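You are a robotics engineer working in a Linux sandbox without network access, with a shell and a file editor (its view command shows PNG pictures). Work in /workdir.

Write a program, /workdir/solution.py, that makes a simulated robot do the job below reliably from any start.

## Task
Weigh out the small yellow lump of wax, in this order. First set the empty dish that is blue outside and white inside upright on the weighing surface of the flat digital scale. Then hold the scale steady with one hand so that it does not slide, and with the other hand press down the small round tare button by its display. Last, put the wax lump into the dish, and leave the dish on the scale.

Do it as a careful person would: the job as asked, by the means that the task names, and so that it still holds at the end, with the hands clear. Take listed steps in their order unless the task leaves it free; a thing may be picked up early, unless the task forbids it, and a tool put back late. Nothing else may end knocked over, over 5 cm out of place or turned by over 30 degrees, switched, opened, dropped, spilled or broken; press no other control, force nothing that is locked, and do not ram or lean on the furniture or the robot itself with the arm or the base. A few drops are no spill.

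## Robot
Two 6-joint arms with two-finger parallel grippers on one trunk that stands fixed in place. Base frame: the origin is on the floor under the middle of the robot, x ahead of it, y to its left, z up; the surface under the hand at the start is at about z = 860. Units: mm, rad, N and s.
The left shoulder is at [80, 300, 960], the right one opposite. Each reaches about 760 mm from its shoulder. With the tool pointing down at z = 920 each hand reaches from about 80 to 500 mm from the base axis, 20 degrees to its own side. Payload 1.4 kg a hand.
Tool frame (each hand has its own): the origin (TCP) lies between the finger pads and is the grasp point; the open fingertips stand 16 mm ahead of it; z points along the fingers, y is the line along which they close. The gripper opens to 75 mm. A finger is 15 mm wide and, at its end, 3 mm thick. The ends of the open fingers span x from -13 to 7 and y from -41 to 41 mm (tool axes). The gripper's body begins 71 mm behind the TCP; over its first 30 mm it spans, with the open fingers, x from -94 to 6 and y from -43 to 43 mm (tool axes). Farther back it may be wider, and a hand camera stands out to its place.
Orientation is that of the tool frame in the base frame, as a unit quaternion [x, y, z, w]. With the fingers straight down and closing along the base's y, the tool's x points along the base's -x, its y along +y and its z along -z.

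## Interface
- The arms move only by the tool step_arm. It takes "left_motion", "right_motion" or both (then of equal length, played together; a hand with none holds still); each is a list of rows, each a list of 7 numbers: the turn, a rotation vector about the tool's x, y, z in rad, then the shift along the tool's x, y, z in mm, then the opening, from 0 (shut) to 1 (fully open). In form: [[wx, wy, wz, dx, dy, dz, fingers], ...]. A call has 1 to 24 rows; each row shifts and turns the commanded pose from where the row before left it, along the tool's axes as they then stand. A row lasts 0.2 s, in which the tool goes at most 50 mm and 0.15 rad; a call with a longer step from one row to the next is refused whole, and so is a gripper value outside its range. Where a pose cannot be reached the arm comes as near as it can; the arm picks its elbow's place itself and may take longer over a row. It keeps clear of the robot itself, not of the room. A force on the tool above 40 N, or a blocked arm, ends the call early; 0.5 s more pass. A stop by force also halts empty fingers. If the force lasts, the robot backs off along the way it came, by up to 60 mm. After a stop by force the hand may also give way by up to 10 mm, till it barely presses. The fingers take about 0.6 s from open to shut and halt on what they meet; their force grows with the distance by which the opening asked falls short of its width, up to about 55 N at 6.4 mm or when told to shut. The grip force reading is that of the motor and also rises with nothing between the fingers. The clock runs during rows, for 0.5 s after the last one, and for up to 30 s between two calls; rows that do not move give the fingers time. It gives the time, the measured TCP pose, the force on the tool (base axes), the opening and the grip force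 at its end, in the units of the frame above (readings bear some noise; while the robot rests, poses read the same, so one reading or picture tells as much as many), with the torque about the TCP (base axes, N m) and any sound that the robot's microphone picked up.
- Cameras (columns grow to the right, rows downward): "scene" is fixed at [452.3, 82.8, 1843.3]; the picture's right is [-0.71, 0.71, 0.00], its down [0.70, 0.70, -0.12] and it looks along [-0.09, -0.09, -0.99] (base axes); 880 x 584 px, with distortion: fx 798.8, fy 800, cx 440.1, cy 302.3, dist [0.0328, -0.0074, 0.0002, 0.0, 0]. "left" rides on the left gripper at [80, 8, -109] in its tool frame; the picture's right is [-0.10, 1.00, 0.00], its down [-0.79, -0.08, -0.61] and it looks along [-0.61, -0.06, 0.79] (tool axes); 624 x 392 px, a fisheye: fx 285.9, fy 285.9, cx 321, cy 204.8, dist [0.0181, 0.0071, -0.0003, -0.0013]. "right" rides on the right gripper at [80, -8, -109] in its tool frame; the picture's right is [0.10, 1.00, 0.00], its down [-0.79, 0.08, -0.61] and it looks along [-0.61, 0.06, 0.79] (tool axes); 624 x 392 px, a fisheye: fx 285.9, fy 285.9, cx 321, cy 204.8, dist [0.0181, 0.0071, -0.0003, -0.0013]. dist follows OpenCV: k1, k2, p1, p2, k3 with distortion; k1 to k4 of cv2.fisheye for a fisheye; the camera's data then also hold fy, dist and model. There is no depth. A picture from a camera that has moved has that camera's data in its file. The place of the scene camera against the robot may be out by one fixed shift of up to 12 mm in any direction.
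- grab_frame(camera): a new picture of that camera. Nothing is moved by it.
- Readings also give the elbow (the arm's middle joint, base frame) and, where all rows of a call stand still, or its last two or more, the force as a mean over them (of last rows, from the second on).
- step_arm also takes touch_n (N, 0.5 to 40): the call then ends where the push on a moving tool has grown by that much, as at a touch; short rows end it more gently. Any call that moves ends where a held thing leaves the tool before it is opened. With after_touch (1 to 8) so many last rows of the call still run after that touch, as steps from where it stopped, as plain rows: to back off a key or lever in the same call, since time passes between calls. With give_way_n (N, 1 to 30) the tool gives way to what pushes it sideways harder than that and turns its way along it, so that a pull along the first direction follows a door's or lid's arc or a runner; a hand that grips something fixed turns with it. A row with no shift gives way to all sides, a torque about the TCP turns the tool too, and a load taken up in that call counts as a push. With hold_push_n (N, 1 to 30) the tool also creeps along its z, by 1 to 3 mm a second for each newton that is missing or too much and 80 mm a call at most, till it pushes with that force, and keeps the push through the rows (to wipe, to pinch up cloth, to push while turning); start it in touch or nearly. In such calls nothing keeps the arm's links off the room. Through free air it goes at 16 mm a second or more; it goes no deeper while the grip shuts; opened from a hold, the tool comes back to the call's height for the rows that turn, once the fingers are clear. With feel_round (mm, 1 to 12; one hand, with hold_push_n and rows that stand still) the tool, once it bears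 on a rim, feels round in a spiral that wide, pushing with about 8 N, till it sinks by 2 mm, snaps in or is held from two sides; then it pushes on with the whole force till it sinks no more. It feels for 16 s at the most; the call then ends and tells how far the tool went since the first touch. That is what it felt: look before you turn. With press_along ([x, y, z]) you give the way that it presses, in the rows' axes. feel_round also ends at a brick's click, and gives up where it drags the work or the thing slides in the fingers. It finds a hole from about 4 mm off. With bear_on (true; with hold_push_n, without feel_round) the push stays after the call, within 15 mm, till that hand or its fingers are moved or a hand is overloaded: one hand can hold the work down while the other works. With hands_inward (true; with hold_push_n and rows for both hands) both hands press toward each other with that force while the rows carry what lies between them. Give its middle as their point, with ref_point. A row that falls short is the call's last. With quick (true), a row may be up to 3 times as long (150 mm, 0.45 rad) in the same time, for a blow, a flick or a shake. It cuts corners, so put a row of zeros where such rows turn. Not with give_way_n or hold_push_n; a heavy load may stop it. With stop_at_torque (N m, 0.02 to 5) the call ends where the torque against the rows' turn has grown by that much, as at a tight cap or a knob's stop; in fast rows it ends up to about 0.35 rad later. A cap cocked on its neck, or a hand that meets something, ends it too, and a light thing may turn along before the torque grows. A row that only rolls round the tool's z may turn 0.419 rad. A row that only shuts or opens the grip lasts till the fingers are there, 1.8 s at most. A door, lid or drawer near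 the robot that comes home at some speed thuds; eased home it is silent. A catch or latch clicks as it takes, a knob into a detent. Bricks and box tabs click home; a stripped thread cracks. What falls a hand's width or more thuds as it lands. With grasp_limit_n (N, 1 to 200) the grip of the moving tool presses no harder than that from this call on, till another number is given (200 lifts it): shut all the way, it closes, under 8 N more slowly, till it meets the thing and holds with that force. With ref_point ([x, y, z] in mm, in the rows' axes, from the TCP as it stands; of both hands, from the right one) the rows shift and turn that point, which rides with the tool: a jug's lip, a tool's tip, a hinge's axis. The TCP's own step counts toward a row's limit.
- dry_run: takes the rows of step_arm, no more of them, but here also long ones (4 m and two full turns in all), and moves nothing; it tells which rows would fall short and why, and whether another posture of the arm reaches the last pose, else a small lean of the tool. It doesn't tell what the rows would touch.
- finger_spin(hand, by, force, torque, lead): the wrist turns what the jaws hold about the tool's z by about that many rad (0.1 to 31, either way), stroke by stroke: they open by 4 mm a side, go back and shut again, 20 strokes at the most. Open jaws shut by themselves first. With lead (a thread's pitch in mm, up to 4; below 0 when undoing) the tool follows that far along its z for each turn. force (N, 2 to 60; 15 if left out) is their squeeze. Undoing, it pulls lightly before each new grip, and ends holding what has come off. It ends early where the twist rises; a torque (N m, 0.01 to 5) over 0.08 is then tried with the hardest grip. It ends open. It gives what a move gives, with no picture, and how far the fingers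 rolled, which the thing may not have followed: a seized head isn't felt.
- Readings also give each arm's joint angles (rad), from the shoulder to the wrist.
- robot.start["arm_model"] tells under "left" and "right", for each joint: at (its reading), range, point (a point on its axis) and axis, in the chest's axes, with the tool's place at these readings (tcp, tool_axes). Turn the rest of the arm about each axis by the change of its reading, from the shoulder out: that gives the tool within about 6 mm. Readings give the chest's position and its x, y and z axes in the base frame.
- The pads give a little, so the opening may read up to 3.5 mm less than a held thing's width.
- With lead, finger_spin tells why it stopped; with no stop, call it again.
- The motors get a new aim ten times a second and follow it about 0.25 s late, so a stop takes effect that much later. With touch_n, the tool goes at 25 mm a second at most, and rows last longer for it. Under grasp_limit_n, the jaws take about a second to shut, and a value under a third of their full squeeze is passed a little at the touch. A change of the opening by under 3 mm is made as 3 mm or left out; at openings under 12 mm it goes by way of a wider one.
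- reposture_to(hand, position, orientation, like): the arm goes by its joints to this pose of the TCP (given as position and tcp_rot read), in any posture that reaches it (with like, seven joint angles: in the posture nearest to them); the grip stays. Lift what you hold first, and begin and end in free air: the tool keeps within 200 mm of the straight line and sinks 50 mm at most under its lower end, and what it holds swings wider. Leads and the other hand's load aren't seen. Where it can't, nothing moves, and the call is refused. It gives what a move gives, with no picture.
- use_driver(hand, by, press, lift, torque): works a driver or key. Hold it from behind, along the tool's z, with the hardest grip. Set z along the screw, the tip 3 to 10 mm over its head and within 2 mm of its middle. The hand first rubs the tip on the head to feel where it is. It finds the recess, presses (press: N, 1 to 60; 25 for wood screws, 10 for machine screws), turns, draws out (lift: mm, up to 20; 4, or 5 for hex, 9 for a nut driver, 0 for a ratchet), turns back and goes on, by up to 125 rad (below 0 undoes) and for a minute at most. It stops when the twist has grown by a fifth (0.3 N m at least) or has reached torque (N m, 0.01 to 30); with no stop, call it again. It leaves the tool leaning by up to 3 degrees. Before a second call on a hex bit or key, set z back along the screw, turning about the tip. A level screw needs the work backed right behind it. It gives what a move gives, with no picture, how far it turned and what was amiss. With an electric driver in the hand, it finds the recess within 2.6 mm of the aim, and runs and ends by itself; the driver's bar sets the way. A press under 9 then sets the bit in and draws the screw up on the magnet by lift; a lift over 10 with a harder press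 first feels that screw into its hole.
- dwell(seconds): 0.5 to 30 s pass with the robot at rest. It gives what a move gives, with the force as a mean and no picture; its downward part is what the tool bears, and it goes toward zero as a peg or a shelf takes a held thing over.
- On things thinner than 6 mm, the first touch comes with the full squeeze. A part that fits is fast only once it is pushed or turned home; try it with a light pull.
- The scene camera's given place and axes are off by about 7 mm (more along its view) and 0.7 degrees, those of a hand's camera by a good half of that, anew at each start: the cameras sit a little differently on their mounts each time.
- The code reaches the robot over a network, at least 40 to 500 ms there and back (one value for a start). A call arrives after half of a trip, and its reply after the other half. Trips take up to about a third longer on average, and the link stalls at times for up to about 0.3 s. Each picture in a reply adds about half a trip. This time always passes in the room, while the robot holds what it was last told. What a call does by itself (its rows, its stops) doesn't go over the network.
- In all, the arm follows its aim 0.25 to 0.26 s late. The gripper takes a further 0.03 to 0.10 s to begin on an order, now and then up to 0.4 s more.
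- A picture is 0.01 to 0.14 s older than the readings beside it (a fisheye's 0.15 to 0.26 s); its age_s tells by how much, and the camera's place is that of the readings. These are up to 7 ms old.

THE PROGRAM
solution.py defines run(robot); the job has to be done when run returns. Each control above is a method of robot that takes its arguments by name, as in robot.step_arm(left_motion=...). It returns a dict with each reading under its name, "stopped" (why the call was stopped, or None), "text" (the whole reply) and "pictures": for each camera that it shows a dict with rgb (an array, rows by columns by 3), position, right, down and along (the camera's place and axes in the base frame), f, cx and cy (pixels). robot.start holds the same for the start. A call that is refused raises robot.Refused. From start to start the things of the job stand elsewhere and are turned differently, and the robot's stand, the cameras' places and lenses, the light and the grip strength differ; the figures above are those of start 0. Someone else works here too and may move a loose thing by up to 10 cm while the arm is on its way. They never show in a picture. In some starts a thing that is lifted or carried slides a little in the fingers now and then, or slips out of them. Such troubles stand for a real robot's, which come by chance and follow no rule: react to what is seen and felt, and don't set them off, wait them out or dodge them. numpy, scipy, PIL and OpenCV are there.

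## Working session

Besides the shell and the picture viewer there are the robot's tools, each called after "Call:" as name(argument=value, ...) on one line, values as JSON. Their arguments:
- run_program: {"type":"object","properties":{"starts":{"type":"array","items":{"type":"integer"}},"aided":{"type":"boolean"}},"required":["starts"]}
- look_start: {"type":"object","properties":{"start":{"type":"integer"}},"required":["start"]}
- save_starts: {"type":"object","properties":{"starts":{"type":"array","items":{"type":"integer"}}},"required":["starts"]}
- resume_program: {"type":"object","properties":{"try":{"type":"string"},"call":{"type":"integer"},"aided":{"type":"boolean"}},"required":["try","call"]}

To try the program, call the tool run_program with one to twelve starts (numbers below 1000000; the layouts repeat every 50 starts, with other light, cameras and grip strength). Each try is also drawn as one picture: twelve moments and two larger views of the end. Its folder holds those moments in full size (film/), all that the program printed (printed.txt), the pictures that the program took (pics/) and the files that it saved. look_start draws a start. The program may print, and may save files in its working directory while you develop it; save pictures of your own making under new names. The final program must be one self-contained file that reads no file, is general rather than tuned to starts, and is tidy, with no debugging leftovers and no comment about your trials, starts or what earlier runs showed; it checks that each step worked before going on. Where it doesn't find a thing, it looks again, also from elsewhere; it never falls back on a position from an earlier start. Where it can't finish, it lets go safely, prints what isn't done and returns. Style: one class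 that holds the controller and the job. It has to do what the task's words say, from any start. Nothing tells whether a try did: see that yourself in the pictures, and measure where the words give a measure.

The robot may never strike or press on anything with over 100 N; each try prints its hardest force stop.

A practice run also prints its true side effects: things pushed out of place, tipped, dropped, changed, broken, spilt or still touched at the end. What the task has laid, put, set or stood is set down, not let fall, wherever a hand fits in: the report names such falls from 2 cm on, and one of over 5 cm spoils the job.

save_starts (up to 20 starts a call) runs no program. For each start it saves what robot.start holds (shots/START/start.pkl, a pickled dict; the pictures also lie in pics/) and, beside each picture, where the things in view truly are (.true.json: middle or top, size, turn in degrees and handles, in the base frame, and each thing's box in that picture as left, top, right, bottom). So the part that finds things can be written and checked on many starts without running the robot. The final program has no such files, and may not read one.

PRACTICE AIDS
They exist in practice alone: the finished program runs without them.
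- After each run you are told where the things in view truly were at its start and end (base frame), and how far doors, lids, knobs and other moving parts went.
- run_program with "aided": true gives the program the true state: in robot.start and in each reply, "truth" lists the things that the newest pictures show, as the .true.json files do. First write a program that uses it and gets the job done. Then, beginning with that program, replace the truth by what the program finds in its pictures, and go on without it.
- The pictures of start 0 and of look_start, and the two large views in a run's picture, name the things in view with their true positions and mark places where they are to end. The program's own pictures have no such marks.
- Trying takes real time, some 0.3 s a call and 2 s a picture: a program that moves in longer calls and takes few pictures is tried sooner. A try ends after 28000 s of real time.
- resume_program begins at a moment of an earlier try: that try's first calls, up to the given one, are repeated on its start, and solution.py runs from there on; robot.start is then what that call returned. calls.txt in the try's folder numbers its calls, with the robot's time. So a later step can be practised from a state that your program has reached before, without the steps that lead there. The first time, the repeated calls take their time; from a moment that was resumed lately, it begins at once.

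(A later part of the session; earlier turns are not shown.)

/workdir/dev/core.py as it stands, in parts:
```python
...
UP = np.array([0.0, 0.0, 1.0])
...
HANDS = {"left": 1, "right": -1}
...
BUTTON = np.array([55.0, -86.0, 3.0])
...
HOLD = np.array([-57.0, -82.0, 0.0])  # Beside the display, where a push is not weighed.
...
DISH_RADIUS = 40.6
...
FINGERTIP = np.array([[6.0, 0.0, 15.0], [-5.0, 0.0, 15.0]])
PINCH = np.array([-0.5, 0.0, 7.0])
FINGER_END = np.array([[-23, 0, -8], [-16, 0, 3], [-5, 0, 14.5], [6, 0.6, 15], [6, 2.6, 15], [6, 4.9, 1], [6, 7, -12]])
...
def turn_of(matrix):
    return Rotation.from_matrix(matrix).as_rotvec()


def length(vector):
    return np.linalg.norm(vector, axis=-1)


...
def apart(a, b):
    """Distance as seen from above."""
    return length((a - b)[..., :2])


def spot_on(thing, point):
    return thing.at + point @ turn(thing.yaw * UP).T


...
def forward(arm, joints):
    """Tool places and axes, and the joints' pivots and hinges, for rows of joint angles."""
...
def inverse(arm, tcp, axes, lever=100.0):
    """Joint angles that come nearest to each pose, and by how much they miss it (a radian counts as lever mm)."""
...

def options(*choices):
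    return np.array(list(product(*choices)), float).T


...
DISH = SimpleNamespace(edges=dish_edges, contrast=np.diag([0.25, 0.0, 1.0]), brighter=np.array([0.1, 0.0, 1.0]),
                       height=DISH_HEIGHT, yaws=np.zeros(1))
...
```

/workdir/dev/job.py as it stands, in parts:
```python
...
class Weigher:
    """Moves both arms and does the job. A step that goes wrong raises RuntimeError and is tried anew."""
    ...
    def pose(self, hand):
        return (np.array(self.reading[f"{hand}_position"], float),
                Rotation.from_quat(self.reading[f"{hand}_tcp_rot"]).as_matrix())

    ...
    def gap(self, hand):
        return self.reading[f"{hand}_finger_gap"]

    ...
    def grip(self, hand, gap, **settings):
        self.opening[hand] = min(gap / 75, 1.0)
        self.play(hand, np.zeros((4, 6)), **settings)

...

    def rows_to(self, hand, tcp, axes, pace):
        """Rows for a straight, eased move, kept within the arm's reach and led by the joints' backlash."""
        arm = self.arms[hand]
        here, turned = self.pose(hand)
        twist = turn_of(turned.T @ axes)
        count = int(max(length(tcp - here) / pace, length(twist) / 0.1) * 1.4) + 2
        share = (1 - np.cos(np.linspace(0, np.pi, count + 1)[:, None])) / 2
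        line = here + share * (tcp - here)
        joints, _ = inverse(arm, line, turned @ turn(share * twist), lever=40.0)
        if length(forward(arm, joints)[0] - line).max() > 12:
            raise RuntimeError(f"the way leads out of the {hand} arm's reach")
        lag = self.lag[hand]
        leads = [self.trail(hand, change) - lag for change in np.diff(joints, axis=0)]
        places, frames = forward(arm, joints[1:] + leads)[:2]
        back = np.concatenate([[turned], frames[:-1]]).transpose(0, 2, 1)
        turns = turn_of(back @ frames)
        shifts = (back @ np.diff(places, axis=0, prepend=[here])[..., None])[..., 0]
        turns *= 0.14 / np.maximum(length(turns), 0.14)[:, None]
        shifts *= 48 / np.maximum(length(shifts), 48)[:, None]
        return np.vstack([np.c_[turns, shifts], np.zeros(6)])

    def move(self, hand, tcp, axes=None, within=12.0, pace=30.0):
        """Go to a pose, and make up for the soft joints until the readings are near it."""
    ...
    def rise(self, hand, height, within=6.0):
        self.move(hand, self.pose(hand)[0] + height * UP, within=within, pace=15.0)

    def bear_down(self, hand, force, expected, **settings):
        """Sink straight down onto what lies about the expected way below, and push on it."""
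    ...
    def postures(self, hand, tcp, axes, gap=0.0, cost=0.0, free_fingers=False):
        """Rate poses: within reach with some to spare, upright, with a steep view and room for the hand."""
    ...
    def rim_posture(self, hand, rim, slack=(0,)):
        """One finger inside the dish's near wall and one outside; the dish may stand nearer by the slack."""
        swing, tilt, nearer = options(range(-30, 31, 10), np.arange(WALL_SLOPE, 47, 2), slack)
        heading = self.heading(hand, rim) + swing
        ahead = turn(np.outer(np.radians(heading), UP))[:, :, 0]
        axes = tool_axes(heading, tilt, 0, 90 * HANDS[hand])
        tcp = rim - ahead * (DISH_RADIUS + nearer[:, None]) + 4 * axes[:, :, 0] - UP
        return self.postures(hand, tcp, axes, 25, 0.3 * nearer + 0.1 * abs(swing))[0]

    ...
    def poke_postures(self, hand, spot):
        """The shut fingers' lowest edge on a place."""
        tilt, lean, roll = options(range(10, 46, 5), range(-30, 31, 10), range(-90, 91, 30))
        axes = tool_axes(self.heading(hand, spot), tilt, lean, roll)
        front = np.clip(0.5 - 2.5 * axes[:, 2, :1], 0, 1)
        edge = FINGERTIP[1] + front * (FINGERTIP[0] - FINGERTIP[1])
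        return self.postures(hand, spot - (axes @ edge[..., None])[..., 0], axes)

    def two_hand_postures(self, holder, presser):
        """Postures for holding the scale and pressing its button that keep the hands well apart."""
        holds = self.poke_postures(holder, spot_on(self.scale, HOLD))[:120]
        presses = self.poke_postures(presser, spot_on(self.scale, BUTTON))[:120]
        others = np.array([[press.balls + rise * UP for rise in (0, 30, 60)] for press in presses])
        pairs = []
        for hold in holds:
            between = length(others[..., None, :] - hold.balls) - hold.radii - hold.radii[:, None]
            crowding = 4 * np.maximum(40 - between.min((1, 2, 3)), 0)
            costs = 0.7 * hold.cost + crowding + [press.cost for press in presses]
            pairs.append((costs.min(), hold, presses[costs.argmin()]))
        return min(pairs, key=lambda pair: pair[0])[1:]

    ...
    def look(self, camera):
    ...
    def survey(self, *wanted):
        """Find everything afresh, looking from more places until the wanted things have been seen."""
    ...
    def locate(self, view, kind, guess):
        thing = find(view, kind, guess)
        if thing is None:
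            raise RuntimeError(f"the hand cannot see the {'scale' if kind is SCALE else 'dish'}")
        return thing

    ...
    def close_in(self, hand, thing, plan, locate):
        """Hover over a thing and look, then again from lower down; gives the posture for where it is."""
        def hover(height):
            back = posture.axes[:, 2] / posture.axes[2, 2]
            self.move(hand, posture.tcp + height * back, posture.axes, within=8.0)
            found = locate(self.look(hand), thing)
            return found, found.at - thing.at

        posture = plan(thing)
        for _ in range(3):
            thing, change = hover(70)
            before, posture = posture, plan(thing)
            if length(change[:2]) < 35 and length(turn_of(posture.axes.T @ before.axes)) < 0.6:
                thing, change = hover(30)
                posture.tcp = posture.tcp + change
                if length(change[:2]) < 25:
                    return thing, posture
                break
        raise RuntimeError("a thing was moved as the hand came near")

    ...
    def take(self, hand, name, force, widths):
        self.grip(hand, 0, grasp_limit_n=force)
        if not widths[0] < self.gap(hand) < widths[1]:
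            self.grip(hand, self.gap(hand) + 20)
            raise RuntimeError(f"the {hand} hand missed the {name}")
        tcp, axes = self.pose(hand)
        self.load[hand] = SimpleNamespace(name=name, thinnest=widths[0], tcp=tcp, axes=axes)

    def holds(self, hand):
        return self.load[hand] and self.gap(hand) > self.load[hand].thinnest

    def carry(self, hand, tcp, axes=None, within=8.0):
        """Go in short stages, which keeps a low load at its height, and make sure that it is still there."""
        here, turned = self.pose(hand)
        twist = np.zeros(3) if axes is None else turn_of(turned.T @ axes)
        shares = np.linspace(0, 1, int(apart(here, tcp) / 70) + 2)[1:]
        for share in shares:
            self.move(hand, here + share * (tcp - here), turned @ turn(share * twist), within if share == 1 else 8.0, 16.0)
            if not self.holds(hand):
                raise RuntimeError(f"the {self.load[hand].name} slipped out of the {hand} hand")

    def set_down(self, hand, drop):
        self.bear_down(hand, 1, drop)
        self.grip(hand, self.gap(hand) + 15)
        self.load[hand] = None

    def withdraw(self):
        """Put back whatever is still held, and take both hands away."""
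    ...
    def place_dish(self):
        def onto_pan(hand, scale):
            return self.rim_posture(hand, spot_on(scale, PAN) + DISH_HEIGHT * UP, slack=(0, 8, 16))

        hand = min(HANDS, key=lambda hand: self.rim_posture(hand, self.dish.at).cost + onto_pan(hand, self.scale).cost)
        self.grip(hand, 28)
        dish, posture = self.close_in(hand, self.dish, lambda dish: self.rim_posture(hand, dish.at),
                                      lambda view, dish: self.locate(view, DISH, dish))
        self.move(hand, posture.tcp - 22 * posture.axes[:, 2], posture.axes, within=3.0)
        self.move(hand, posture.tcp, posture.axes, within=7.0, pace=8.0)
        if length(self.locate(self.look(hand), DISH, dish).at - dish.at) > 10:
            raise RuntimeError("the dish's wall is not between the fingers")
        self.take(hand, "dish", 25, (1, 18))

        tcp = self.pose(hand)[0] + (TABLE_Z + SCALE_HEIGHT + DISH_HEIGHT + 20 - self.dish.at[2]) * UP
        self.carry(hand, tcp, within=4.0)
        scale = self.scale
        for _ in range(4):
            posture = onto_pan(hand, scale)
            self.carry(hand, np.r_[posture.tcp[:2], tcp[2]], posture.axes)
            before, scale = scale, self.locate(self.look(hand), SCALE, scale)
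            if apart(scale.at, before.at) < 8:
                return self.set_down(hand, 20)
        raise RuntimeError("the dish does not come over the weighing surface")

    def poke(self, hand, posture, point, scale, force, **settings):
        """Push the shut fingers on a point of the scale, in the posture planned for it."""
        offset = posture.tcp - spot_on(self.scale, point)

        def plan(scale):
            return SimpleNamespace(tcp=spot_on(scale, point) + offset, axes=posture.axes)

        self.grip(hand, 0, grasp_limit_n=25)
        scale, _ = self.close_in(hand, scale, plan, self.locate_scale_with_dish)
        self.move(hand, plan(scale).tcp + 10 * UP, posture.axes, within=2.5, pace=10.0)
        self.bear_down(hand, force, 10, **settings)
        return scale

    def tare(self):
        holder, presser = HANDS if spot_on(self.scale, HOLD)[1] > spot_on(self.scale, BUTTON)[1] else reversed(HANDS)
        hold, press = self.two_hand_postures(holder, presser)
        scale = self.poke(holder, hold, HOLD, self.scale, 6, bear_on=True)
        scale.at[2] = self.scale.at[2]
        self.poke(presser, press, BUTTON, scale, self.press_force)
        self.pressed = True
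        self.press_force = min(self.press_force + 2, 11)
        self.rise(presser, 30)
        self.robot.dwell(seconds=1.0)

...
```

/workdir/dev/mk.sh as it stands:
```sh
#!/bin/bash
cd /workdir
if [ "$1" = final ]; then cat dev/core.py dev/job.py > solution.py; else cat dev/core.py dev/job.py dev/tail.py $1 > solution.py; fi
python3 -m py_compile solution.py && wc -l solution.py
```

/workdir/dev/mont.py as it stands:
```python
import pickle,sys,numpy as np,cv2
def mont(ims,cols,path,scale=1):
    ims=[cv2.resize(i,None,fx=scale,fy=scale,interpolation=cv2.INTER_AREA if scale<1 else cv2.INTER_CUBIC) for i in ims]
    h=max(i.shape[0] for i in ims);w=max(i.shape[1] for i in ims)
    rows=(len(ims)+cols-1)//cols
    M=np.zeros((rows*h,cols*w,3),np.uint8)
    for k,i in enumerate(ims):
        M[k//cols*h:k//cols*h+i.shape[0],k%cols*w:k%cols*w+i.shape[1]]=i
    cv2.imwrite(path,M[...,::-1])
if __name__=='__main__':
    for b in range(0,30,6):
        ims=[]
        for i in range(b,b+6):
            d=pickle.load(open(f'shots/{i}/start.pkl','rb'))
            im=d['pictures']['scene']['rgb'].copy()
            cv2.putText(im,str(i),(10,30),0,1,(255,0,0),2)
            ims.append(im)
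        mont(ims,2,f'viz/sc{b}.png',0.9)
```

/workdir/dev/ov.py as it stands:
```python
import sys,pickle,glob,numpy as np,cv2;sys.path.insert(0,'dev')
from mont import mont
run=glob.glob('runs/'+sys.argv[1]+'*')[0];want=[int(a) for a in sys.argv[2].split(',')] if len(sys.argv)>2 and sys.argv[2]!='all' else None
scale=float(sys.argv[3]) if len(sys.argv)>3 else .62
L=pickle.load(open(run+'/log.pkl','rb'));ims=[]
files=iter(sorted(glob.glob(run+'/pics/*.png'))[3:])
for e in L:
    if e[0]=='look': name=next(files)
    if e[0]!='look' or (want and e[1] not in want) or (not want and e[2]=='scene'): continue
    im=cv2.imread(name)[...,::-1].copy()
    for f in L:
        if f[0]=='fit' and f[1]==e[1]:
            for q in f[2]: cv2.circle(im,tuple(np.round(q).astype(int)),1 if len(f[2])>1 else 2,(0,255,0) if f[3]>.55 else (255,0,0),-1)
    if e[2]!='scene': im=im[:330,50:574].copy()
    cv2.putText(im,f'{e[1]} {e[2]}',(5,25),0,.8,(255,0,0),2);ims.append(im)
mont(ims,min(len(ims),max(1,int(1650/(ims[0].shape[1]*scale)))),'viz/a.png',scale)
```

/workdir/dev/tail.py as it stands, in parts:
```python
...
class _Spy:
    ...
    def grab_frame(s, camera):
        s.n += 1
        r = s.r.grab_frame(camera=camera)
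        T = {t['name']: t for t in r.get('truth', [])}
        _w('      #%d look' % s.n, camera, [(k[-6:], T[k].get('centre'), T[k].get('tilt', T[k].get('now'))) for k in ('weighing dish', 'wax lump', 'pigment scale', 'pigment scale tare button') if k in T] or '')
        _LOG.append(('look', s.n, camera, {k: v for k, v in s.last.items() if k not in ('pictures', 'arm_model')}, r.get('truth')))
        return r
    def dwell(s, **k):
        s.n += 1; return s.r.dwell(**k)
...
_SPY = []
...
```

```bash
cd /workdir; for r in runs/009* runs/012*; do echo $r; grep -B8 -A3 "l 4 {'grasp_limit_n': 25}.* g [1-9]" $r/trace.txt | grep "tip in\|#.* l " | tail -n +1 | cut -c1-130 | grep -v look; done; awk '/^place_wax/{c++} c>=1' runs/012_start8/trace.txt | grep "find_wax\|#\|place_wax" | sed 's/\[(.g dish.*lump//' | cut -c1-130 | awk '/hold_push/{p=8} p>0{print; p--} /place_wax/'
```

```text
runs/009_start0
      #12 t28.4 l 3  [441.8 189.5 900.4] F [-2.3  0.5  1.5] g 28.1 0.1  
      #13 t30.3 l 6  [452.7 189.4 880.2] F [-0.8  0.7  1.2] g 28.1 0.2  
      tip in thing [-30.2  21.4 -15.1]
      #15 t33.1 l 4 {'grasp_limit_n': 25} [452.2 189.9 877.8] F [-0.1  0.   1.3] g 8.0 40.9  
      #16 t35.0 l 6  [448.6 190.2 912.5] F [ 0.6  0.6 -2.5] g 8.0 40.7  
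      #17 t36.2 l 3  [452.9 189.7 917.3] F [-0.2 -0.6 -2.6] g 8.0 40.5  
runs/009_start19
      #12 t28.1 l 3  [373.3  60.1 915.8] F [-1.4  0.5  1. ] g 28.3 0.0  
      #13 t29.9 l 6  [382.7  53.6 897.7] F [-0.5  0.7  1.9] g 28.3 0.1  
      tip in thing [-22.1  24.2 -14.7]
      #15 t33.1 l 4 {'grasp_limit_n': 25} [384.9  52.6 899.6] F [ 0.2 -1.7  2.4] g 3.1 25.8  
      #16 t34.9 l 6  [380.4  57.8 929.6] F [-0.1 -0.8 -3.2] g 3.1 26.6  
      #17 t36.1 l 3  [384.4  52.1 938.4] F [ 0.  -0.3 -2.7] g 3.1 25.8  
runs/009_start8
      #12 t27.1 l 3  [456.1 280.5 901.7] F [ 0.2 -0.9  1.2] g 27.4 0.1  
      #13 t28.9 l 6  [467.  280.8 882.5] F [-2.6  0.3  1.8] g 27.4 0.0  
      tip in thing [-34.5   9.4 -14.2]
      #15 t31.6 l 4 {'grasp_limit_n': 25} [466.5 281.1 880.1] F [-1.   0.1  0.7] g 10.4 30.1  
      #16 t33.4 l 6  [463.4 281.7 913.9] F [-0.1 -0.3 -3.6] g 10.4 30.1  
      #17 t34.6 l 3  [466.2 279.5 918.2] F [ 0.2  0.9 -3.2] g 10.4 29.7  
runs/012_start19
runs/012_start24
      #12 t31.1 l 3  [439.4 258.1 907. ] F [-0.1 -1.3  3. ] g 28.3 0.0  
      #13 t33.1 l 6  [448.6 256.4 887.1] F [-0.9 -0.7  2.1] g 28.3 0.0  
      tip in thing [-32.8  15.3 -15.2]
      #15 t36.4 l 4 {'grasp_limit_n': 25} [448.2 256.  885. ] F [-0.1  0.2 -0.5] g 9.7 25.3  
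      #16 t38.4 l 6  [445.3 255.6 919.2] F [-1.6  0.8 -4.1] g 9.7 26.4  
runs/012_start29
      #12 t28.0 l 3  [506.5 210.6 913.1] F [-3.9 -0.1  1.1] g 28.2 0.0  
      #13 t29.9 l 6  [516.6 205.9 898.9] F [-4.4  1.   0.1] g 28.2 0.0  
      tip in thing [-31.8  16.4 -12.2]
      #15 t32.9 l 4 {'grasp_limit_n': 25} [519.7 205.  898.8] F [-3.8  0.7  0.3] g 3.8 28.3  
      #16 t34.6 l 6  [514.9 207.5 928.6] F [-0.7  0.4 -2.7] g 3.8 28.3  
      #17 t35.8 l 3  [521.3 203.1 940.2] F [ 3.4  0.3 -1.1] g 3.8 28.3  
      #28 t64.7 l 3  [492.3 155.  914.2] F [0.4 0.2 1.5] g 28.0 0.0  
      #29 t66.5 l 6  [501.7 151.9 897.2] F [-3.5  1.5  0.3] g 28.0 0.0  
      tip in thing [-29.5  20.2 -15.1]
      #31 t69.8 l 4 {'grasp_limit_n': 25} [505.  149.6 898.9] F [ 0.6 -1.3  1. ] g 3.0 28.0  
      #32 t71.5 l 6  [498.9 152.3 925.6] F [ 0.   0.4 -2.3] g 3.0 28.4  
      #33 t72.9 l 4  [506.1 149.4 937.6] F [ 0.  -1.6 -2.6] g 3.0 28.0  
runs/012_start8
      #22 t53.7 l 3  [488.9 220.4 901. ] F [ 0.6 -0.9  1.1] g 27.4 0.0  
      #23 t55.5 l 6  [498.3 220.3 884.4] F [-3.9  1.4  0. ] g 27.4 0.1  
      tip in thing [-33.   15.2 -14.1]
      #25 t58.4 l 4 {'grasp_limit_n': 25} [500.6 219.2 885. ] F [-3.2  0.1  0.6] g 3.3 27.9  
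      #26 t60.2 l 6  [494.1 221.4 915.9] F [-0.2 -0.3 -3.9] g 2.6 22.1  
      #27 t61.4 l 3  [500.2 218.1 923.1] F [-0.1 -0.7 -2.5] g 2.6 21.5  
place_wax 
      #73 t169.3 r 15 {'hold_push_n': 1} [ 654.5 -199.   872.5] F [4.  0.8 4.3] g 40.0 0.1  
      #74 t171.1 r 4  [ 655.3 -197.   872.2] F [-3.9 -1.8  1.5] g 27.8 0.1  
      #75 look right ', [671.0, -196.0, 865.0], 0), (' scale', [599.0, 10.0, 869.0], 0), ('button', [509.0, -38.0, 879.0], -0.0)]
  find_wax  -> <at=[ 677.  -195.4  856.6] yaw=0.00>
      #76 t172.9 r 4  [ 655.5 -198.2  872.5] F [-2.   0.9  1.6] g 40.0 0.1  
      #77 t174.3 r 4  [ 654.4 -197.8  875.7] F [-1.9 -0.2  0.1] g 40.0 0.0  
      #78 t175.7 r 4  [ 654.7 -198.9  884.6] F [-1.8 -0.4 -1.1] g 40.0 0.1  
      #79 t177.3 r 5  [ 672.2 -198.1  889.8] F [-5.8 -1.1  0.8] g 40.0 0.1  
      #80 t180.9 r 15 {'hold_push_n': 1} [ 675.6 -198.1  872.1] F [4.  0.4 3.8] g 40.0 0.2  
      #81 t182.7 r 4  [ 675.9 -196.7  871.7] F [1.1 0.6 2.9] g 28.5 0.1  
      #82 look right ', [671.0, -196.0, 865.0], 0), (' scale', [599.0, 10.0, 869.0], 0), ('button', [509.0, -38.0, 879.0], -0.0)]
  find_wax  -> <at=[ 678.4 -196.2  856.3] yaw=0.00>
      #83 t185.7 r 4 {'grasp_limit_n': 8} [ 677.7 -196.   871.3] F [-5.4  0.1  1.3] g 0.0 16.9  
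      #84 t187.3 r 4  [ 677.8 -195.9  871.4] F [-2.5 -0.1  1.3] g 20.0 0.0  
      #85 t189.3 r 7  [ 640.9 -203.9  936.5] F [ 3.1 -0.1 -0.9] g 20.0 0.2  
      #86 t190.5 r 3  [ 643.6 -200.6  958.5] F [-0.3 -0.2 -1.2] g 20.0 0.1  
place_wax 
      #95 t214.7 r 15 {'hold_push_n': 1} [ 648.  -199.1  872.3] F [3.4 0.9 5.5] g 40.0 0.1  
      #96 t216.5 r 4  [ 647.9 -197.3  872.2] F [-1.3  0.5  1.6] g 27.8 0.1  
      #97 look right ', [667.0, -197.0, 865.0], 0), (' scale', [599.0, 10.0, 869.0], 0), ('button', [509.0, -38.0, 879.0], -0.0)]
  find_wax  -> <at=[ 672.8 -194.5  856.6] yaw=0.00>
      #98 t218.2 r 4  [ 648.2 -198.7  872.2] F [-2.1 -0.7  3.4] g 40.0 0.0  
      #99 t219.7 r 4  [ 648.9 -198.3  884.7] F [-6.  -0.8 -1.2] g 40.0 0.1  
      #100 t221.3 r 5  [ 668.1 -197.5  885.5] F [-1.4  0.6  0.4] g 40.0 0.1  
      #101 t224.9 r 15 {'hold_push_n': 1} [ 668.9 -197.2  872.3] F [4.9 1.  3.3] g 40.0 0.0  
      #102 t226.7 r 4  [ 669.4 -195.2  872. ] F [3.  0.6 3.6] g 28.1 0.1  
      #103 look right ', [667.0, -197.0, 865.0], 0), (' scale', [599.0, 10.0, 869.0], 0), ('button', [509.0, -38.0, 879.0], -0.0)]
  find_wax  -> <at=[ 672.1 -195.8  856.5] yaw=0.00>
      #104 t229.0 r 4 {'grasp_limit_n': 8} [ 671.4 -193.9  872.5] F [0.1 0.1 0.9] g 0.0 10.9 stopped in row 3 (right hand): the he
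      #105 t231.0 r 7  [ 639.3 -199.1  949.5] F [11.8  2.8  2.8] g 0.0 11.2  
      #106 t236.4 r 24  [ 299.9 -520.8  963.7] F [-2.8  2.8 -2.4] g 0.0 11.2  
      #107 look scene ', [660.0, -196.0, 865.0], 0), (' scale', [599.0, 10.0, 869.0], 0), ('button', [509.0, -38.0, 879.0], -0.0)]
place_wax 
      #114 t255.2 r 15 {'hold_push_n': 1} [ 644.6 -199.1  872.3] F [2.1 0.8 4.9] g 40.0 0.1  
      #115 t257.2 r 4  [ 645.1 -197.2  872.1] F [-2.  -0.4  2. ] g 28.1 0.1  
      #116 look right ', [660.0, -196.0, 865.0], 0), (' scale', [599.0, 10.0, 869.0], 0), ('button', [509.0, -38.0, 879.0], -0.0)]
  find_wax  -> <at=[ 665.2 -195.7  856.5] yaw=0.00>
      #117 t258.8 r 4  [ 645.6 -198.7  872.3] F [0.  0.1 4.1] g 40.0 0.1  
      #118 t260.2 r 4  [ 645.5 -199.   880.7] F [-2.2 -0.5 -2.2] g 40.0 0.1  
      #119 t261.6 r 4  [ 658.  -199.7  886.2] F [-7.5 -0.6 -0.4] g 40.0 0.0  
      #120 t265.2 r 15 {'hold_push_n': 1} [ 658.4 -199.4  872.5] F [3.  1.6 4.8] g 40.0 0.1  
      #121 t267.7 r 4  [ 658.6 -197.8  872.3] F [-2.2 -0.2  3. ] g 25.9 0.0  
      #122 look right ', [660.0, -196.0, 865.0], 0), (' scale', [599.0, 10.0, 869.0], 0), ('button', [509.0, -38.0, 879.0], -0.0)]
  find_wax  -> <at=[ 663.8 -196.1  856.7] yaw=0.00>
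      #123 t269.9 r 4 {'grasp_limit_n': 8} [ 659.7 -196.9  872.3] F [1.7 0.9 3.7] g 17.0 5.8  
      #124 t271.3 r 4  [ 656.6 -198.3  875.4] F [-3.7 -0.8 -0.1] g 17.0 5.7  
      #125 t272.5 r 3  [ 660.2 -198.   880.7] F [ 1.   0.9 -1.3] g 17.0 6.0  
      #126 t273.9 r 4  [ 660.3 -198.1  880.7] F [ 0.   0.9 -1.1] g 17.0 5.7  
      #139 t301.4 r 14 {'hold_push_n': 1} [629.5  -3.  898.2] F [5.2 3.3 1.8] g 17.0 6.1  
      #140 t303.4 r 4  [630.1  -3.7 898.5] F [0.1 0.  0.1] g 31.8 0.0  
      #141 t305.2 r 6  [601.5 -15.6 942.8] F [5.6 3.2 0.3] g 31.8 0.0  
      #142 t306.4 r 3  [602.1 -18.5 953.5] F [9.9 5.3 0.4] g 31.8 0.0  
      #143 t311.8 r 24  [ 320.2 -482.8  963.2] F [-3.   2.8 -3.6] g 31.8 0.0  
      #144 t313.6 r 6  [ 297.2 -519.4  964.3] F [-4.   6.1 -3.1] g 31.8 0.1  
      #145 look scene ', [632.0, 2.0, 891.0], 0), (' scale', [599.0, 10.0, 869.0], 0), ('button', [509.0, -38.0, 879.0], -0.0)]
  find_wax  -> <at=[654.1  -5.9 880. ] yaw=0.00>
```

```bash
cd /workdir; for r in runs/009* runs/012*; do echo $r; awk '/^place_dish/{c=1} /^survey/{c=0} c' $r/trace.txt | grep "look\|set_down\|hold_push\|25}" | sed "s/('x lump.*//" | cut -c1-110| tail -n +4; done; grep -A22 "^place_dish" runs/012_start8/trace.txt | head -24 | cut -c1-150
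```

```text
runs/009_start0
      #15 t33.1 l 4 {'grasp_limit_n': 25} [452.2 189.9 877.8] F [-0.1  0.   1.3] g 8.0 40.9  
      #21 look left [('g dish', [535.0, -34.0, 919.0], 20), 
      #23 look left [('g dish', [514.0, -24.0, 914.0], 19), 
set_down left 20 
      #24 t49.8 l 16 {'hold_push_n': 1} [490.    2.3 894.7] F [-0.4  0.9  2.5] g 8.0 39.7  
runs/009_start19
      #15 t33.1 l 4 {'grasp_limit_n': 25} [384.9  52.6 899.6] F [ 0.2 -1.7  2.4] g 3.1 25.8  
      #21 look left [('g dish', [476.0, -150.0, 913.0], 8), 
      #23 look left [('g dish', [459.0, -164.0, 904.0], 7), 
set_down left 20 
      #24 t51.7 l 16 {'hold_push_n': 1} [ 430.7 -154.8  921.4] F [ 5.5 -6.6  4.1] g 3.1 25.9  
runs/009_start8
      #15 t31.6 l 4 {'grasp_limit_n': 25} [466.5 281.1 880.1] F [-1.   0.1  0.7] g 10.4 30.1  
      #23 look left [('g dish', [638.0, -3.0, 918.0], 13), 
      #25 look left [('g dish', [618.0, 6.0, 908.0], 15), 
set_down left 20 
      #26 t52.7 l 16 {'hold_push_n': 1} [584.   30.7 898.1] F [ 4.7 -2.3  2.1] g 8.1 39.0  
runs/012_start19
      #15 t34.1 r 4 {'grasp_limit_n': 25} [385.7  22.9 891.2] F [-1.4 -1.   0.6] g 8.1 25.4  
      #20 look right [('g dish', [464.0, -174.0, 920.0], 16), 
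      #22 look right [('g dish', [461.0, -170.0, 920.0], 16), 
set_down right 20 
      #23 t54.9 r 16 {'hold_push_n': 1} [ 426.1 -175.5  906.6] F [0.  0.7 1.6] g 8.1 25.4  
runs/012_start24
      #15 t36.4 l 4 {'grasp_limit_n': 25} [448.2 256.  885. ] F [-0.1  0.2 -0.5] g 9.7 25.3  
      #22 look left [('g dish', [492.0, -118.0, 913.0], 9), 
      #24 look left [('g dish', [489.0, -103.0, 907.0], 9), 
set_down left 20 
      #25 t58.6 l 16 {'hold_push_n': 1} [468.1 -73.9 904.6] F [ 2.3 -2.2  1.4] g 9.7 25.8  
runs/012_start29
      #15 t32.9 l 4 {'grasp_limit_n': 25} [519.7 205.  898.8] F [-3.8  0.7  0.3] g 3.8 28.3  
      #25 look left [('g dish', [541.0, 136.0, 875.0], 0), 
      #27 look left [('g dish', [541.0, 136.0, 875.0], 0), 
      #30 look left [('g dish', [541.0, 136.0, 875.0], 0), 
      #31 t69.8 l 4 {'grasp_limit_n': 25} [505.  149.6 898.9] F [ 0.6 -1.3  1. ] g 3.0 28.0  
      #38 look left [('g dish', [553.0, -90.0, 913.0], 7), 
      #41 look left [('g dish', [535.0, -105.0, 911.0], 7), 
set_down left 20 
      #42 t91.1 l 16 {'hold_push_n': 1} [506.7 -83.9 922.2] F [ 5.2 -6.5  1.8] g 3.0 28.2  
runs/012_start8
      #21 look left [('g dish', [540.0, 204.0, 875.0], 0), 
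      #24 look left [('g dish', [540.0, 204.0, 875.0], 0), 
      #25 t58.4 l 4 {'grasp_limit_n': 25} [500.6 219.2 885. ] F [-3.2  0.1  0.6] g 3.3 27.9  
      #32 look left [('g dish', [644.0, -5.0, 909.0], 11), 
      #34 look left [('g dish', [621.0, 2.0, 895.0], 6), 
set_down left 20 
      #35 t77.0 l 16 {'hold_push_n': 1} [585.8  30.7 913.1] F [0.2 1.  0.1] g 2.2 24.6  
place_dish 
  rim_posture  -> <tcp=[489.6 279.5 889. ] axes=R(slant 26 hd -3 x[ 0.1  1.  -0. ]) cost=22.80>
  rim_posture  -> <tcp=[601.5  26.4 907. ] axes=R(slant 30 hd -27 x[ 0.5  0.9 -0. ]) cost=28.36>
  rim_posture  -> <tcp=[513.5 235.9 889. ] axes=R(slant 46 hd 61 x[ 0.9 -0.5 -0. ]) cost=146.54>
  rim_posture  -> <tcp=[593.6 -33.6 907. ] axes=R(slant 26 hd 38 x[ 0.6 -0.8 -0. ]) cost=29.43>
      #6 t15.8 l 4  [298.7 521.  965.7] F [ 0.2  1.4 -0.9] g 27.4 0.0  
  rim_posture  -> <tcp=[489.6 279.5 889. ] axes=R(slant 26 hd -3 x[ 0.1  1.  -0. ]) cost=22.78>
    move left [455.5 281.5 959. ] R(slant 26 hd -3 x[ 0.1  1.  -0. ]) {'within': 8.0}
      #7 t21.2 l 24  [425.2 330.9 957.3] F [-6.5  0.7 -2.4] g 27.4 0.1  
      #8 t24.0 l 11  [458.4 281.7 957.2] F [-1.8  0.5 -1. ] g 27.4 0.0  
      #9 look left [('g dish', [510.0, 272.0, 875.0], 0), ('x lump', [671.0, -196.0, 865.0], 0), (' scale', [599.0, 10.0, 869.0], 0), ('button', [509.
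  fit DISH -> <at=[508.8 274.  884. ] yaw=0.00 mark=0.87 share=1.00>
      tip in thing [-43.6  13.4  59.8]
  has_dish_colours  -> True
  rim_posture  -> <tcp=[468.5 280.3 883. ] axes=R(slant 26 hd -3 x[ 0.1  1.  -0. ]) cost=16.90>
    move left [453.9 281.2 913. ] R(slant 26 hd -3 x[ 0.1  1.  -0. ]) {'within': 8.0}
      #10 t26.1 l 5  [454.3 280.9 914.9] F [-0.2  1.5  2. ] g 27.4 0.1  
      #11 look left [('g dish', [540.0, 204.0, 875.0], 0), ('x lump', [671.0, -196.0, 865.0], 0), (' scale', [599.0, 10.0, 869.0], 0), ('button', [509
  fit DISH -> <at=[539.4 212.8 880.5] yaw=0.00 mark=0.60 share=1.00>
      tip in thing [-78.2  73.7  20.9]
  has_dish_colours  -> True
withdraw 
    move left [444.7 281.4 955. ] 
--
```

```bash
cd /workdir; python3 dev/ov.py 009_start0 14,21 1.0; cp viz/a.png /tmp/a1.png; python3 dev/ov.py 009_start19 14,21 1.0; cp viz/a.png /tmp/a2.png;  python3 dev/ov.py 012_start8 24,34 1.0; python3 -c "
import cv2,numpy as np
cv2.imwrite('viz/a.png',np.vstack([cv2.imread(f) for f in ('/tmp/a1.png','/tmp/a2.png','viz/a.png')]))"
```

```text
(no output)
```

View /workdir/viz/a.png

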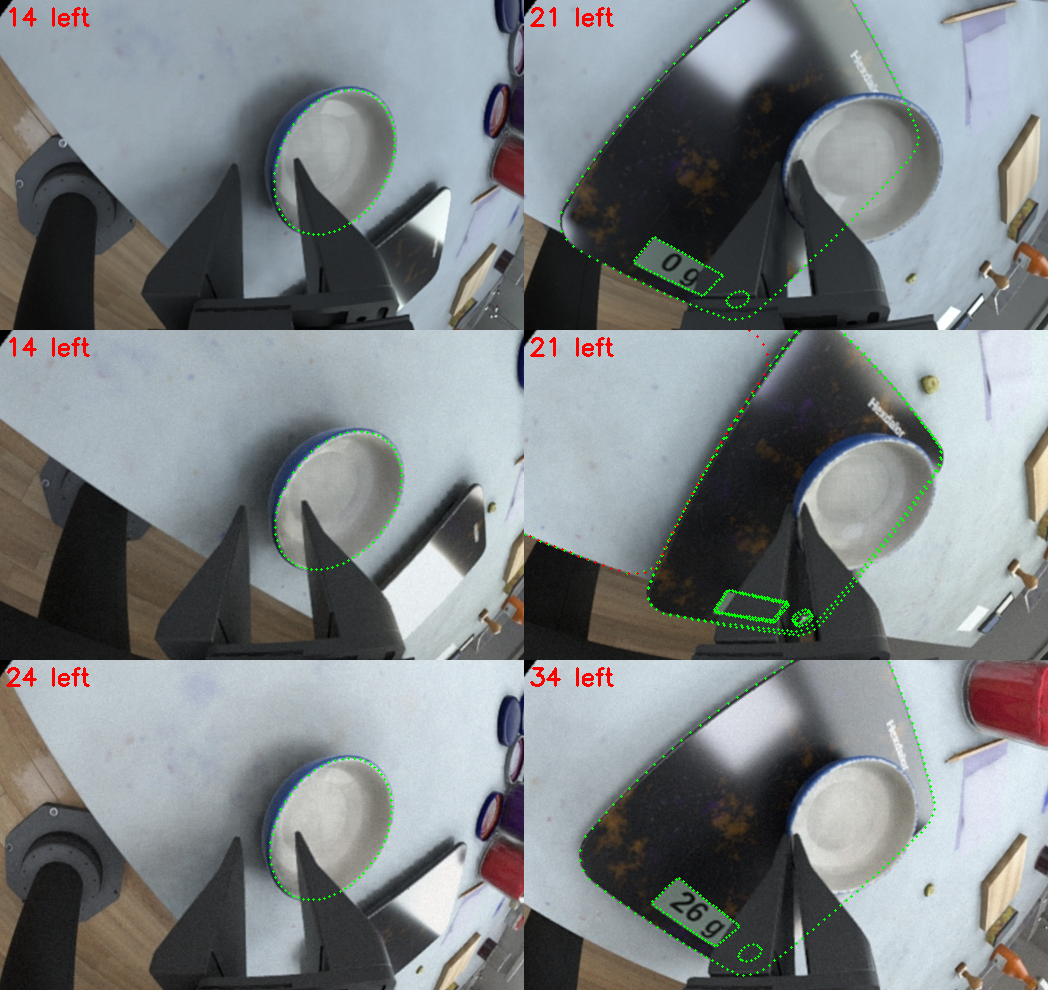

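```bash
cd /workdir; cat > dev/exp7.py <<'E'

def run(robot):
    _SPY.append(_Spy(robot)); W=Weigher(_SPY[0]); W.withdraw(); W.survey("scale","dish")
    hand='left'
    def truth():
        r=robot.grab_frame(camera=hand); t=[t for t in r['truth'] if 'weighing dish' in t['name']][0]
        tcp,axes=W.pose(hand); return '%s t%d g%.1f'%(((np.array(t['centre'])-tcp)@axes-ref).round(),t['tilt'],W.gap(hand))
    W.grip(hand,28); dish=W.dish
    for depth,force in [(-3,25),(0,25),(3,25),(6,25),(0,45),(3,45),(0,12),(3,12)]:
      try:
        dish, posture = W.close_in(hand, dish, lambda dish: W.rim_posture(hand, dish.at), lambda view, dish: W.locate(view, DISH, dish))
        tcp=posture.tcp+depth*posture.axes[:,2]
        W.move(hand, tcp - 22 * posture.axes[:, 2], posture.axes, within=3.0)
        W.move(hand, tcp, posture.axes, within=7.0, pace=8.0)
        v=W.look(hand);d=W.locate(v,DISH,dish);e=v.tip-d.at
        r=robot.grab_frame(camera=hand); t=[t for t in r['truth'] if 'weighing dish' in t['name']][0]; p,axes=W.pose(hand); ref=(np.array(t['centre'])-p)@axes
        print(depth,force,'r%.1f z%.1f'%(length(e[:2]),e[2]),'yaw',t['yaw'],end=' | ')
        W.grip(hand,0,grasp_limit_n=force); print(truth(),end=' | ')
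        W.rise(hand,25); print(truth(),end=' | ')
        W.rise(hand,10);W.rise(hand,-10);W.grip(hand,0);robot.dwell(seconds=6); print(truth())
        W.set_down(hand,25)
      except RuntimeError as e: print(e)
      W.grip(hand,28); W.rise(hand,35)
    _pickle.dump(_LOG, open('log.pkl', 'wb'))
E
dev/mk.sh dev/exp7.py
```

```text
1032 solution.py
```

Call:
run_program(starts=[0,3], aided=true)

```text
start 0: the program ran to its end; ended at 292 s after 183 calls; force stops 0; side effects: none; picture: runs/013_start0/film.png
truly, at the start (base frame, mm): weighing dish middle [492.0, 168.0, 875.0], turned 171.0 degrees; pigment scale pan top [518.0, -23.0, 878.0], turned -95.0 degrees; pigment scale middle [500.0, -21.0, 869.0], turned -95.0 degrees; pigment scale tare button middle [409.0, -68.0, 879.0], slid to -0.0 (shut 0.0, open 2.0); wax lump middle [504.0, -311.0, 865.0], turned -34.0 degrees; white tissue middle [747.0, -174.0, 861.0], its own corners [[718.0, -100.0, 861.0], [677.0, -212.0, 860.0], [775.0, -248.0, 860.0], [816.0, -136.0, 862.0]], 100% lying open; pigment spoon middle [750.0, 325.0, 867.0], turned 5.0 degrees; lilac tissue middle [749.0, -153.0, 860.0], its own corners [[727.0, -76.0, 860.0], [676.0, -184.0, 860.0], [771.0, -229.0, 860.0], [822.0, -121.0, 860.0]], 100% lying open; recipe card middle [480.0, -680.0, 860.0], its own corners [[438.0, -619.0, 860.0], [447.0, -746.0, 860.0], [522.0, -741.0, 860.0], [513.0, -614.0, 860.0]], 100% lying open; batch stamp middle [630.0, -620.0, 899.0], turned -90.0 degrees; birch painting panel middle [780.0, -420.0, 869.0], turned -94.0 degrees; navy jar lid middle [784.0, 181.0, 865.0], turned -90.0 degrees; granite grinding slab middle [765.0, 485.0, 870.0], turned -87.0 degrees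; red-stained jar lid middle [747.0, 63.0, 865.0], turned 90.0 degrees; pencil middle [771.0, -92.0, 863.0], turned 157.0 degrees
truly, at the end (base frame, mm): weighing dish middle [540.0, 119.0, 875.0], turned 134.0 degrees; pigment scale pan top [518.0, -23.0, 878.0], turned -95.0 degrees; pigment scale middle [500.0, -21.0, 869.0], turned -95.0 degrees; pigment scale tare button middle [409.0, -68.0, 879.0], slid to -0.0 (shut 0.0, open 2.0); wax lump middle [504.0, -311.0, 865.0], turned -34.0 degrees; red-stained jar lid middle [747.0, 63.0, 865.0], turned 90.0 degrees; recipe card middle [480.0, -680.0, 860.0], its own corners [[438.0, -619.0, 860.0], [447.0, -746.0, 860.0], [522.0, -741.0, 860.0], [513.0, -614.0, 860.0]], 100% lying open; navy jar lid middle [784.0, 181.0, 865.0], turned -90.0 degrees; violet-stained jar lid middle [821.0, 118.0, 865.0], turned 90.0 degrees; red pigment jar middle [782.0, -33.0, 917.0], turned -90.0 degrees; violet pigment jar middle [820.0, 42.0, 917.0], turned -90.0 degrees; batch stamp middle [630.0, -620.0, 899.0], turned -90.0 degrees; blue-stained jar lid middle [855.0, 174.0, 865.0], turned 90.0 degrees; pencil middle [771.0, -92.0, 863.0], turned 157.0 degrees; lilac tissue middle [749.0, -153.0, 860.0], its own corners [[727.0, -76.0, 860.0], [676.0, -184.0, 860.0], [771.0, -229.0, 860.0], [822.0, -121.0, 860.0]], 100% lying open; typed paper slip middle [880.0, 60.0, 860.0], its own corners [[884.0, 76.0, 860.0], [871.0, 45.0, 860.0], [876.0, 43.0, 860.0], [889.0, 74.0, 860.0]], 100% lying open
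truly, parts that move: pigment scale tare button slides from 0 (shut) to 2 (open) mm: -0 at the start, -0 to -0 on the way, -0 at the end
-3 25 r37.2 z-11.3 yaw 171.0 | [-3.  3. -4.] t13 g3.8 | [-3.  1. -3.] t12 g3.8 | [-3.  1. -4.] t13 g3.8
0 25 r35.3 z-15.2 yaw 165.0 | [-3.  2. -2.] t5 g10.6 | [-3.  2. -3.] t5 g10.6 | [-3.  1. -2.] t6 g10.6
3 25 r35.9 z-17.7 yaw 158.0 | [-6. -2. -2.] t5 g11.0 | [-4. -3. -1.] t4 g11.0 | [-4. -4.  0.] t4 g11.0
6 25 r33.8 z-19.0 yaw 150.0 | [-4. -0. -3.] t6 g11.8 | [-2. -0. -2.] t6 g11.8 | [-3. -1. -3.] t6 g11.8
0 45 r35.3 z-15.5 yaw 141.0 | [  0.   5. -11.] t23 g6.5 | [  0.   5. -11.] t22 g6.5 | [  1.   5. -10.] t22 g6.5
3 45 r35.7 z-16.7 yaw 141.0 | [-1.  1. -1.] t14 g3.4 | [-2.  0. -0.] t13 g3.0 | [-1. -0. -0.] t13 g3.0
0 12 r39.7 z-18.2 yaw 144.0 | [-3. -4. -1.] t5 g11.0 | [-0. -4. -1.] t6 g10.6 | [-1. -4. -2.] t6 g10.6
3 12 r34.9 z-18.1 yaw 141.0 | [-4.  1. -1.] t4 g11.0 | [-4. -1. -0.] t4 g11.0 | [-3.  0. -1.] t4 g11.0

start 3: the program ran to its end; ended at 340 s after 193 calls; force stops 0; side effects: none; picture: runs/013_start3/film.png
truly, at the start (base frame, mm): weighing dish middle [603.0, 134.0, 875.0], turned 89.0 degrees; pigment scale pan top [566.0, -66.0, 878.0], turned -89.0 degrees; pigment scale middle [548.0, -66.0, 869.0], turned -89.0 degrees; pigment scale tare button middle [463.0, -122.0, 879.0], slid to -0.0 (shut 0.0, open 2.0); wax lump middle [479.0, -275.0, 865.0], turned 179.0 degrees; recipe card middle [530.0, -680.0, 860.0], its own corners [[488.0, -619.0, 860.0], [497.0, -746.0, 860.0], [572.0, -741.0, 860.0], [563.0, -614.0, 860.0]], 100% lying open; white tissue middle [797.0, -174.0, 861.0], its own corners [[768.0, -100.0, 861.0], [727.0, -212.0, 860.0], [825.0, -248.0,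 860.0], [866.0, -136.0, 862.0]], 100% lying open; pigment spoon middle [800.0, 325.0, 867.0], turned 5.0 degrees; lilac tissue middle [799.0, -153.0, 860.0], its own corners [[777.0, -76.0, 860.0], [726.0, -184.0, 860.0], [821.0, -229.0, 860.0], [872.0, -121.0, 860.0]], 100% lying open; batch stamp middle [680.0, -620.0, 899.0], turned -90.0 degrees; birch painting panel middle [830.0, -420.0, 869.0], turned -94.0 degrees
truly, at the end (base frame, mm): weighing dish middle [683.0, 80.0, 875.0], turned 45.0 degrees; pigment scale pan top [566.0, -66.0, 878.0], turned -89.0 degrees; pigment scale middle [548.0, -66.0, 869.0], turned -89.0 degrees; pigment scale tare button middle [463.0, -122.0, 879.0], slid to -0.0 (shut 0.0, open 2.0); wax lump middle [479.0, -275.0, 865.0], turned 179.0 degrees; red-stained jar lid middle [797.0, 63.0, 865.0], turned 90.0 degrees; navy jar lid middle [834.0, 181.0, 865.0], turned -90.0 degrees; red pigment jar middle [832.0, -33.0, 917.0], turned -90.0 degrees; violet-stained jar lid middle [871.0, 118.0, 865.0], turned 90.0 degrees; violet pigment jar middle [870.0, 42.0, 917.0], turned -90.0 degrees; blue-stained jar lid middle [905.0, 174.0, 865.0], turned 90.0 degrees; pencil middle [821.0, -92.0, 863.0], turned 157.0 degrees; pigment spoon middle [800.0, 325.0, 867.0], turned 5.0 degrees; recipe card middle [530.0, -680.0, 860.0], its own corners [[488.0, -619.0, 860.0], [497.0, -746.0, 860.0], [572.0, -741.0, 860.0], [563.0, -614.0, 860.0]], 100% lying open; typed paper slip middle [930.0, 60.0, 860.0], its own corners [[934.0, 76.0, 860.0], [921.0, 45.0, 860.0], [926.0, 43.0, 860.0], [939.0, 74.0, 860.0]], 100% lying open; blue pigment jar middle [942.0, 122.0, 903.0], turned -90.0 degrees
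truly, parts that move: pigment scale tare button slides from 0 (shut) to 2 (open) mm: -0 at the start, -0 to -0 on the way, -0 at the end
-3 25 r34.9 z-11.5 yaw 89.0 | [-4.  4. -4.] t10 g4.2 | [-4.  3. -2.] t10 g4.2 | [-4.  4. -3.] t10 g4.2
0 25 r32.5 z-12.3 yaw 85.0 | [-4.  7. -3.] t10 g3.6 | [-5.  6. -2.] t9 g3.6 | [-3.  5. -1.] t9 g3.6
3 25 r33.5 z-13.9 yaw 77.0 | [-6.  4. -3.] t10 g3.3 | [-7.  3. -0.] t10 g3.6 | [-7.  3. -1.] t10 g3.6
6 25 r31.5 z-17.5 yaw 69.0 | [-7.  6. -0.] t5 g9.9 | [-7.  5.  0.] t5 g9.9 | [-7.  5. -0.] t5 g9.9
0 45 r35.3 z-10.6 yaw 59.0 | [-1.  5. -4.] t10 g3.9 | [-1.  5. -4.] t10 g3.9 | [ 0.  4. -3.] t9 g3.9
3 45 r32.1 z-18.2 yaw 57.0 | [-2.  2. -1.] t3 g10.8 | [-2.  3. -1.] t3 g10.8 | [-2.  2.  0.] t3 g10.8
0 12 r35.0 z-16.7 yaw 54.0 | [-5.  2. -0.] t12 g3.3 | [-4.  1.  1.] t11 g3.3 | [-4.  1.  1.] t10 g3.3
3 12 r31.9 z-15.8 yaw 46.0 | [-1.  5. -3.] t5 g10.5 | [-1.  6. -3.] t5 g10.5 | [-2.  5. -2.] t5 g10.5
```

```bash
cd /workdir; cat > dev/ed.py <<'E'
class Ed:
    def __init__(s,p): s.p=p; s.s=open(p).read()
    def rep(s,a,b):
        assert s.s.count(a)==1,(s.s.count(a),a)
        s.s=s.s.replace(a,b)
    def between(s,a,b,new):
        i=s.s.index(a);j=s.s.index(b,i);s.s=s.s[:i]+new+s.s[j:]
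    def save(s): open(s.p,'w').write(s.s)
E
python3 - <<'E'
import sys;sys.path.insert(0,'dev')
from ed import Ed
c=Ed('dev/core.py')
c.rep("PINCH = np.array([-0.5, 0.0, 7.0])","PINCH = np.array([-0.5, 0.0, 10.0])\nRIM_GRIP = np.array([-8.0, 0.0, -4.0])")
c.rep("def options(*choices):",'''def lowest_edge(axes):
    """Where the shut fingers, held so, first touch a level top: from the TCP, in base axes."""
    front = np.clip(0.5 - 2.5 * axes[..., 2, :1], 0, 1)
    return (axes @ (FINGERTIP[1] + front * (FINGERTIP[0] - FINGERTIP[1]))[..., None])[..., 0]


def options(*choices):''')
c.save()
j=Ed('dev/job.py')
j.between("    def rows_to(","        if length(forward(arm, joints)[0] - line)",'''    def way(self, hand, tcp, axes, shares):
        """Poses along the straight line to a pose, with the tool turning as its joints can turn it."""
        arm = self.arms[hand]
        here, turned = self.pose(hand)
        first, last = inverse(arm, np.array([here, tcp]), np.array([turned, axes]), lever=40.0)[0]
        return here + np.outer(shares, tcp - here), forward(arm, first + np.outer(shares, last - first))[1]

    def rows_to(self, hand, tcp, axes, pace):
        """Rows for a straight, eased move, kept within the arm's reach and led by the joints' backlash."""
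        arm = self.arms[hand]
        here, turned = self.pose(hand)
        _, frames = self.way(hand, tcp, axes, np.linspace(0, 1, 9))
        twist = length(turn_of(frames[:-1].transpose(0, 2, 1) @ frames[1:])).sum()
        count = int(max(length(tcp - here) / pace, twist / 0.1) * 1.4) + 2
        line, frames = self.way(hand, tcp, axes, (1 - np.cos(np.linspace(0, np.pi, count + 1))) / 2)
        joints, _ = inverse(arm, line, frames, lever=40.0)
''')
j.rep("tcp = rim - ahead * (DISH_RADIUS + nearer[:, None]) + 4 * axes[:, :, 0] - UP","tcp = rim - ahead * (DISH_RADIUS + nearer[:, None]) - axes @ RIM_GRIP")
j.between("        front = np.clip(0.5","    def two_hand_postures",'''        return self.postures(hand, spot - lowest_edge(axes), axes)

''')
j.rep('''            before, posture = posture, plan(thing)
            if length(change[:2]) < 35 and length(''','''            steady = length(change[:2]) < 35
            if steady:  # Then the change is the scene camera's error, which all things share.
                for known in filter(None, (self.scale, self.dish, self.wax)):
                    known.at = known.at + change * [1, 1, 0]
            before, posture = posture, plan(thing)
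            if steady and length(''')
j.between("        here, turned = self.pose(hand)\n        twist = np.zeros(3)","            if not self.holds(hand):",'''        here, turned = self.pose(hand)
        shares = np.linspace(0, 1, int(apart(here, tcp) / 70) + 2)[1:]
        for share, place, frame in zip(shares, *self.way(hand, tcp, turned if axes is None else axes, shares)):
            self.move(hand, place, frame, within if share == 1 else 8.0, pace=16.0)
''')
j.rep('self.take(hand, "dish", 25, (1, 18))','self.take(hand, "dish", 20, (1, 18))')
j.between("    def poke(self","        self.pressed = True",'''    def poke(self, hand, axes, point, scale, force, **settings):
        """Push the shut fingers on a point of the scale; gives the scale as this hand saw it."""
        def plan(scale):
            return SimpleNamespace(tcp=spot_on(scale, point) - lowest_edge(axes), axes=axes)

        self.grip(hand, 0, grasp_limit_n=25)
        scale, _ = self.close_in(hand, scale, plan, self.locate_scale_with_dish)
        self.move(hand, plan(scale).tcp + 12 * UP, axes, within=2.5, pace=10.0)
        self.bear_down(hand, force, 12, **settings)
        return scale

    def tare(self):
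        holder, presser = HANDS if spot_on(self.scale, HOLD)[1] > spot_on(self.scale, BUTTON)[1] else reversed(HANDS)
        hold, press = self.two_hand_postures(holder, presser)
        scale = self.poke(holder, hold.axes, HOLD, self.scale, 6, bear_on=True)
        scale.at[2] = self.scale.at[2]
        self.poke(presser, press.axes, BUTTON, scale, self.press_force)
''')
j.save()
E
dev/mk.sh
```

```text
1021 solution.py
```

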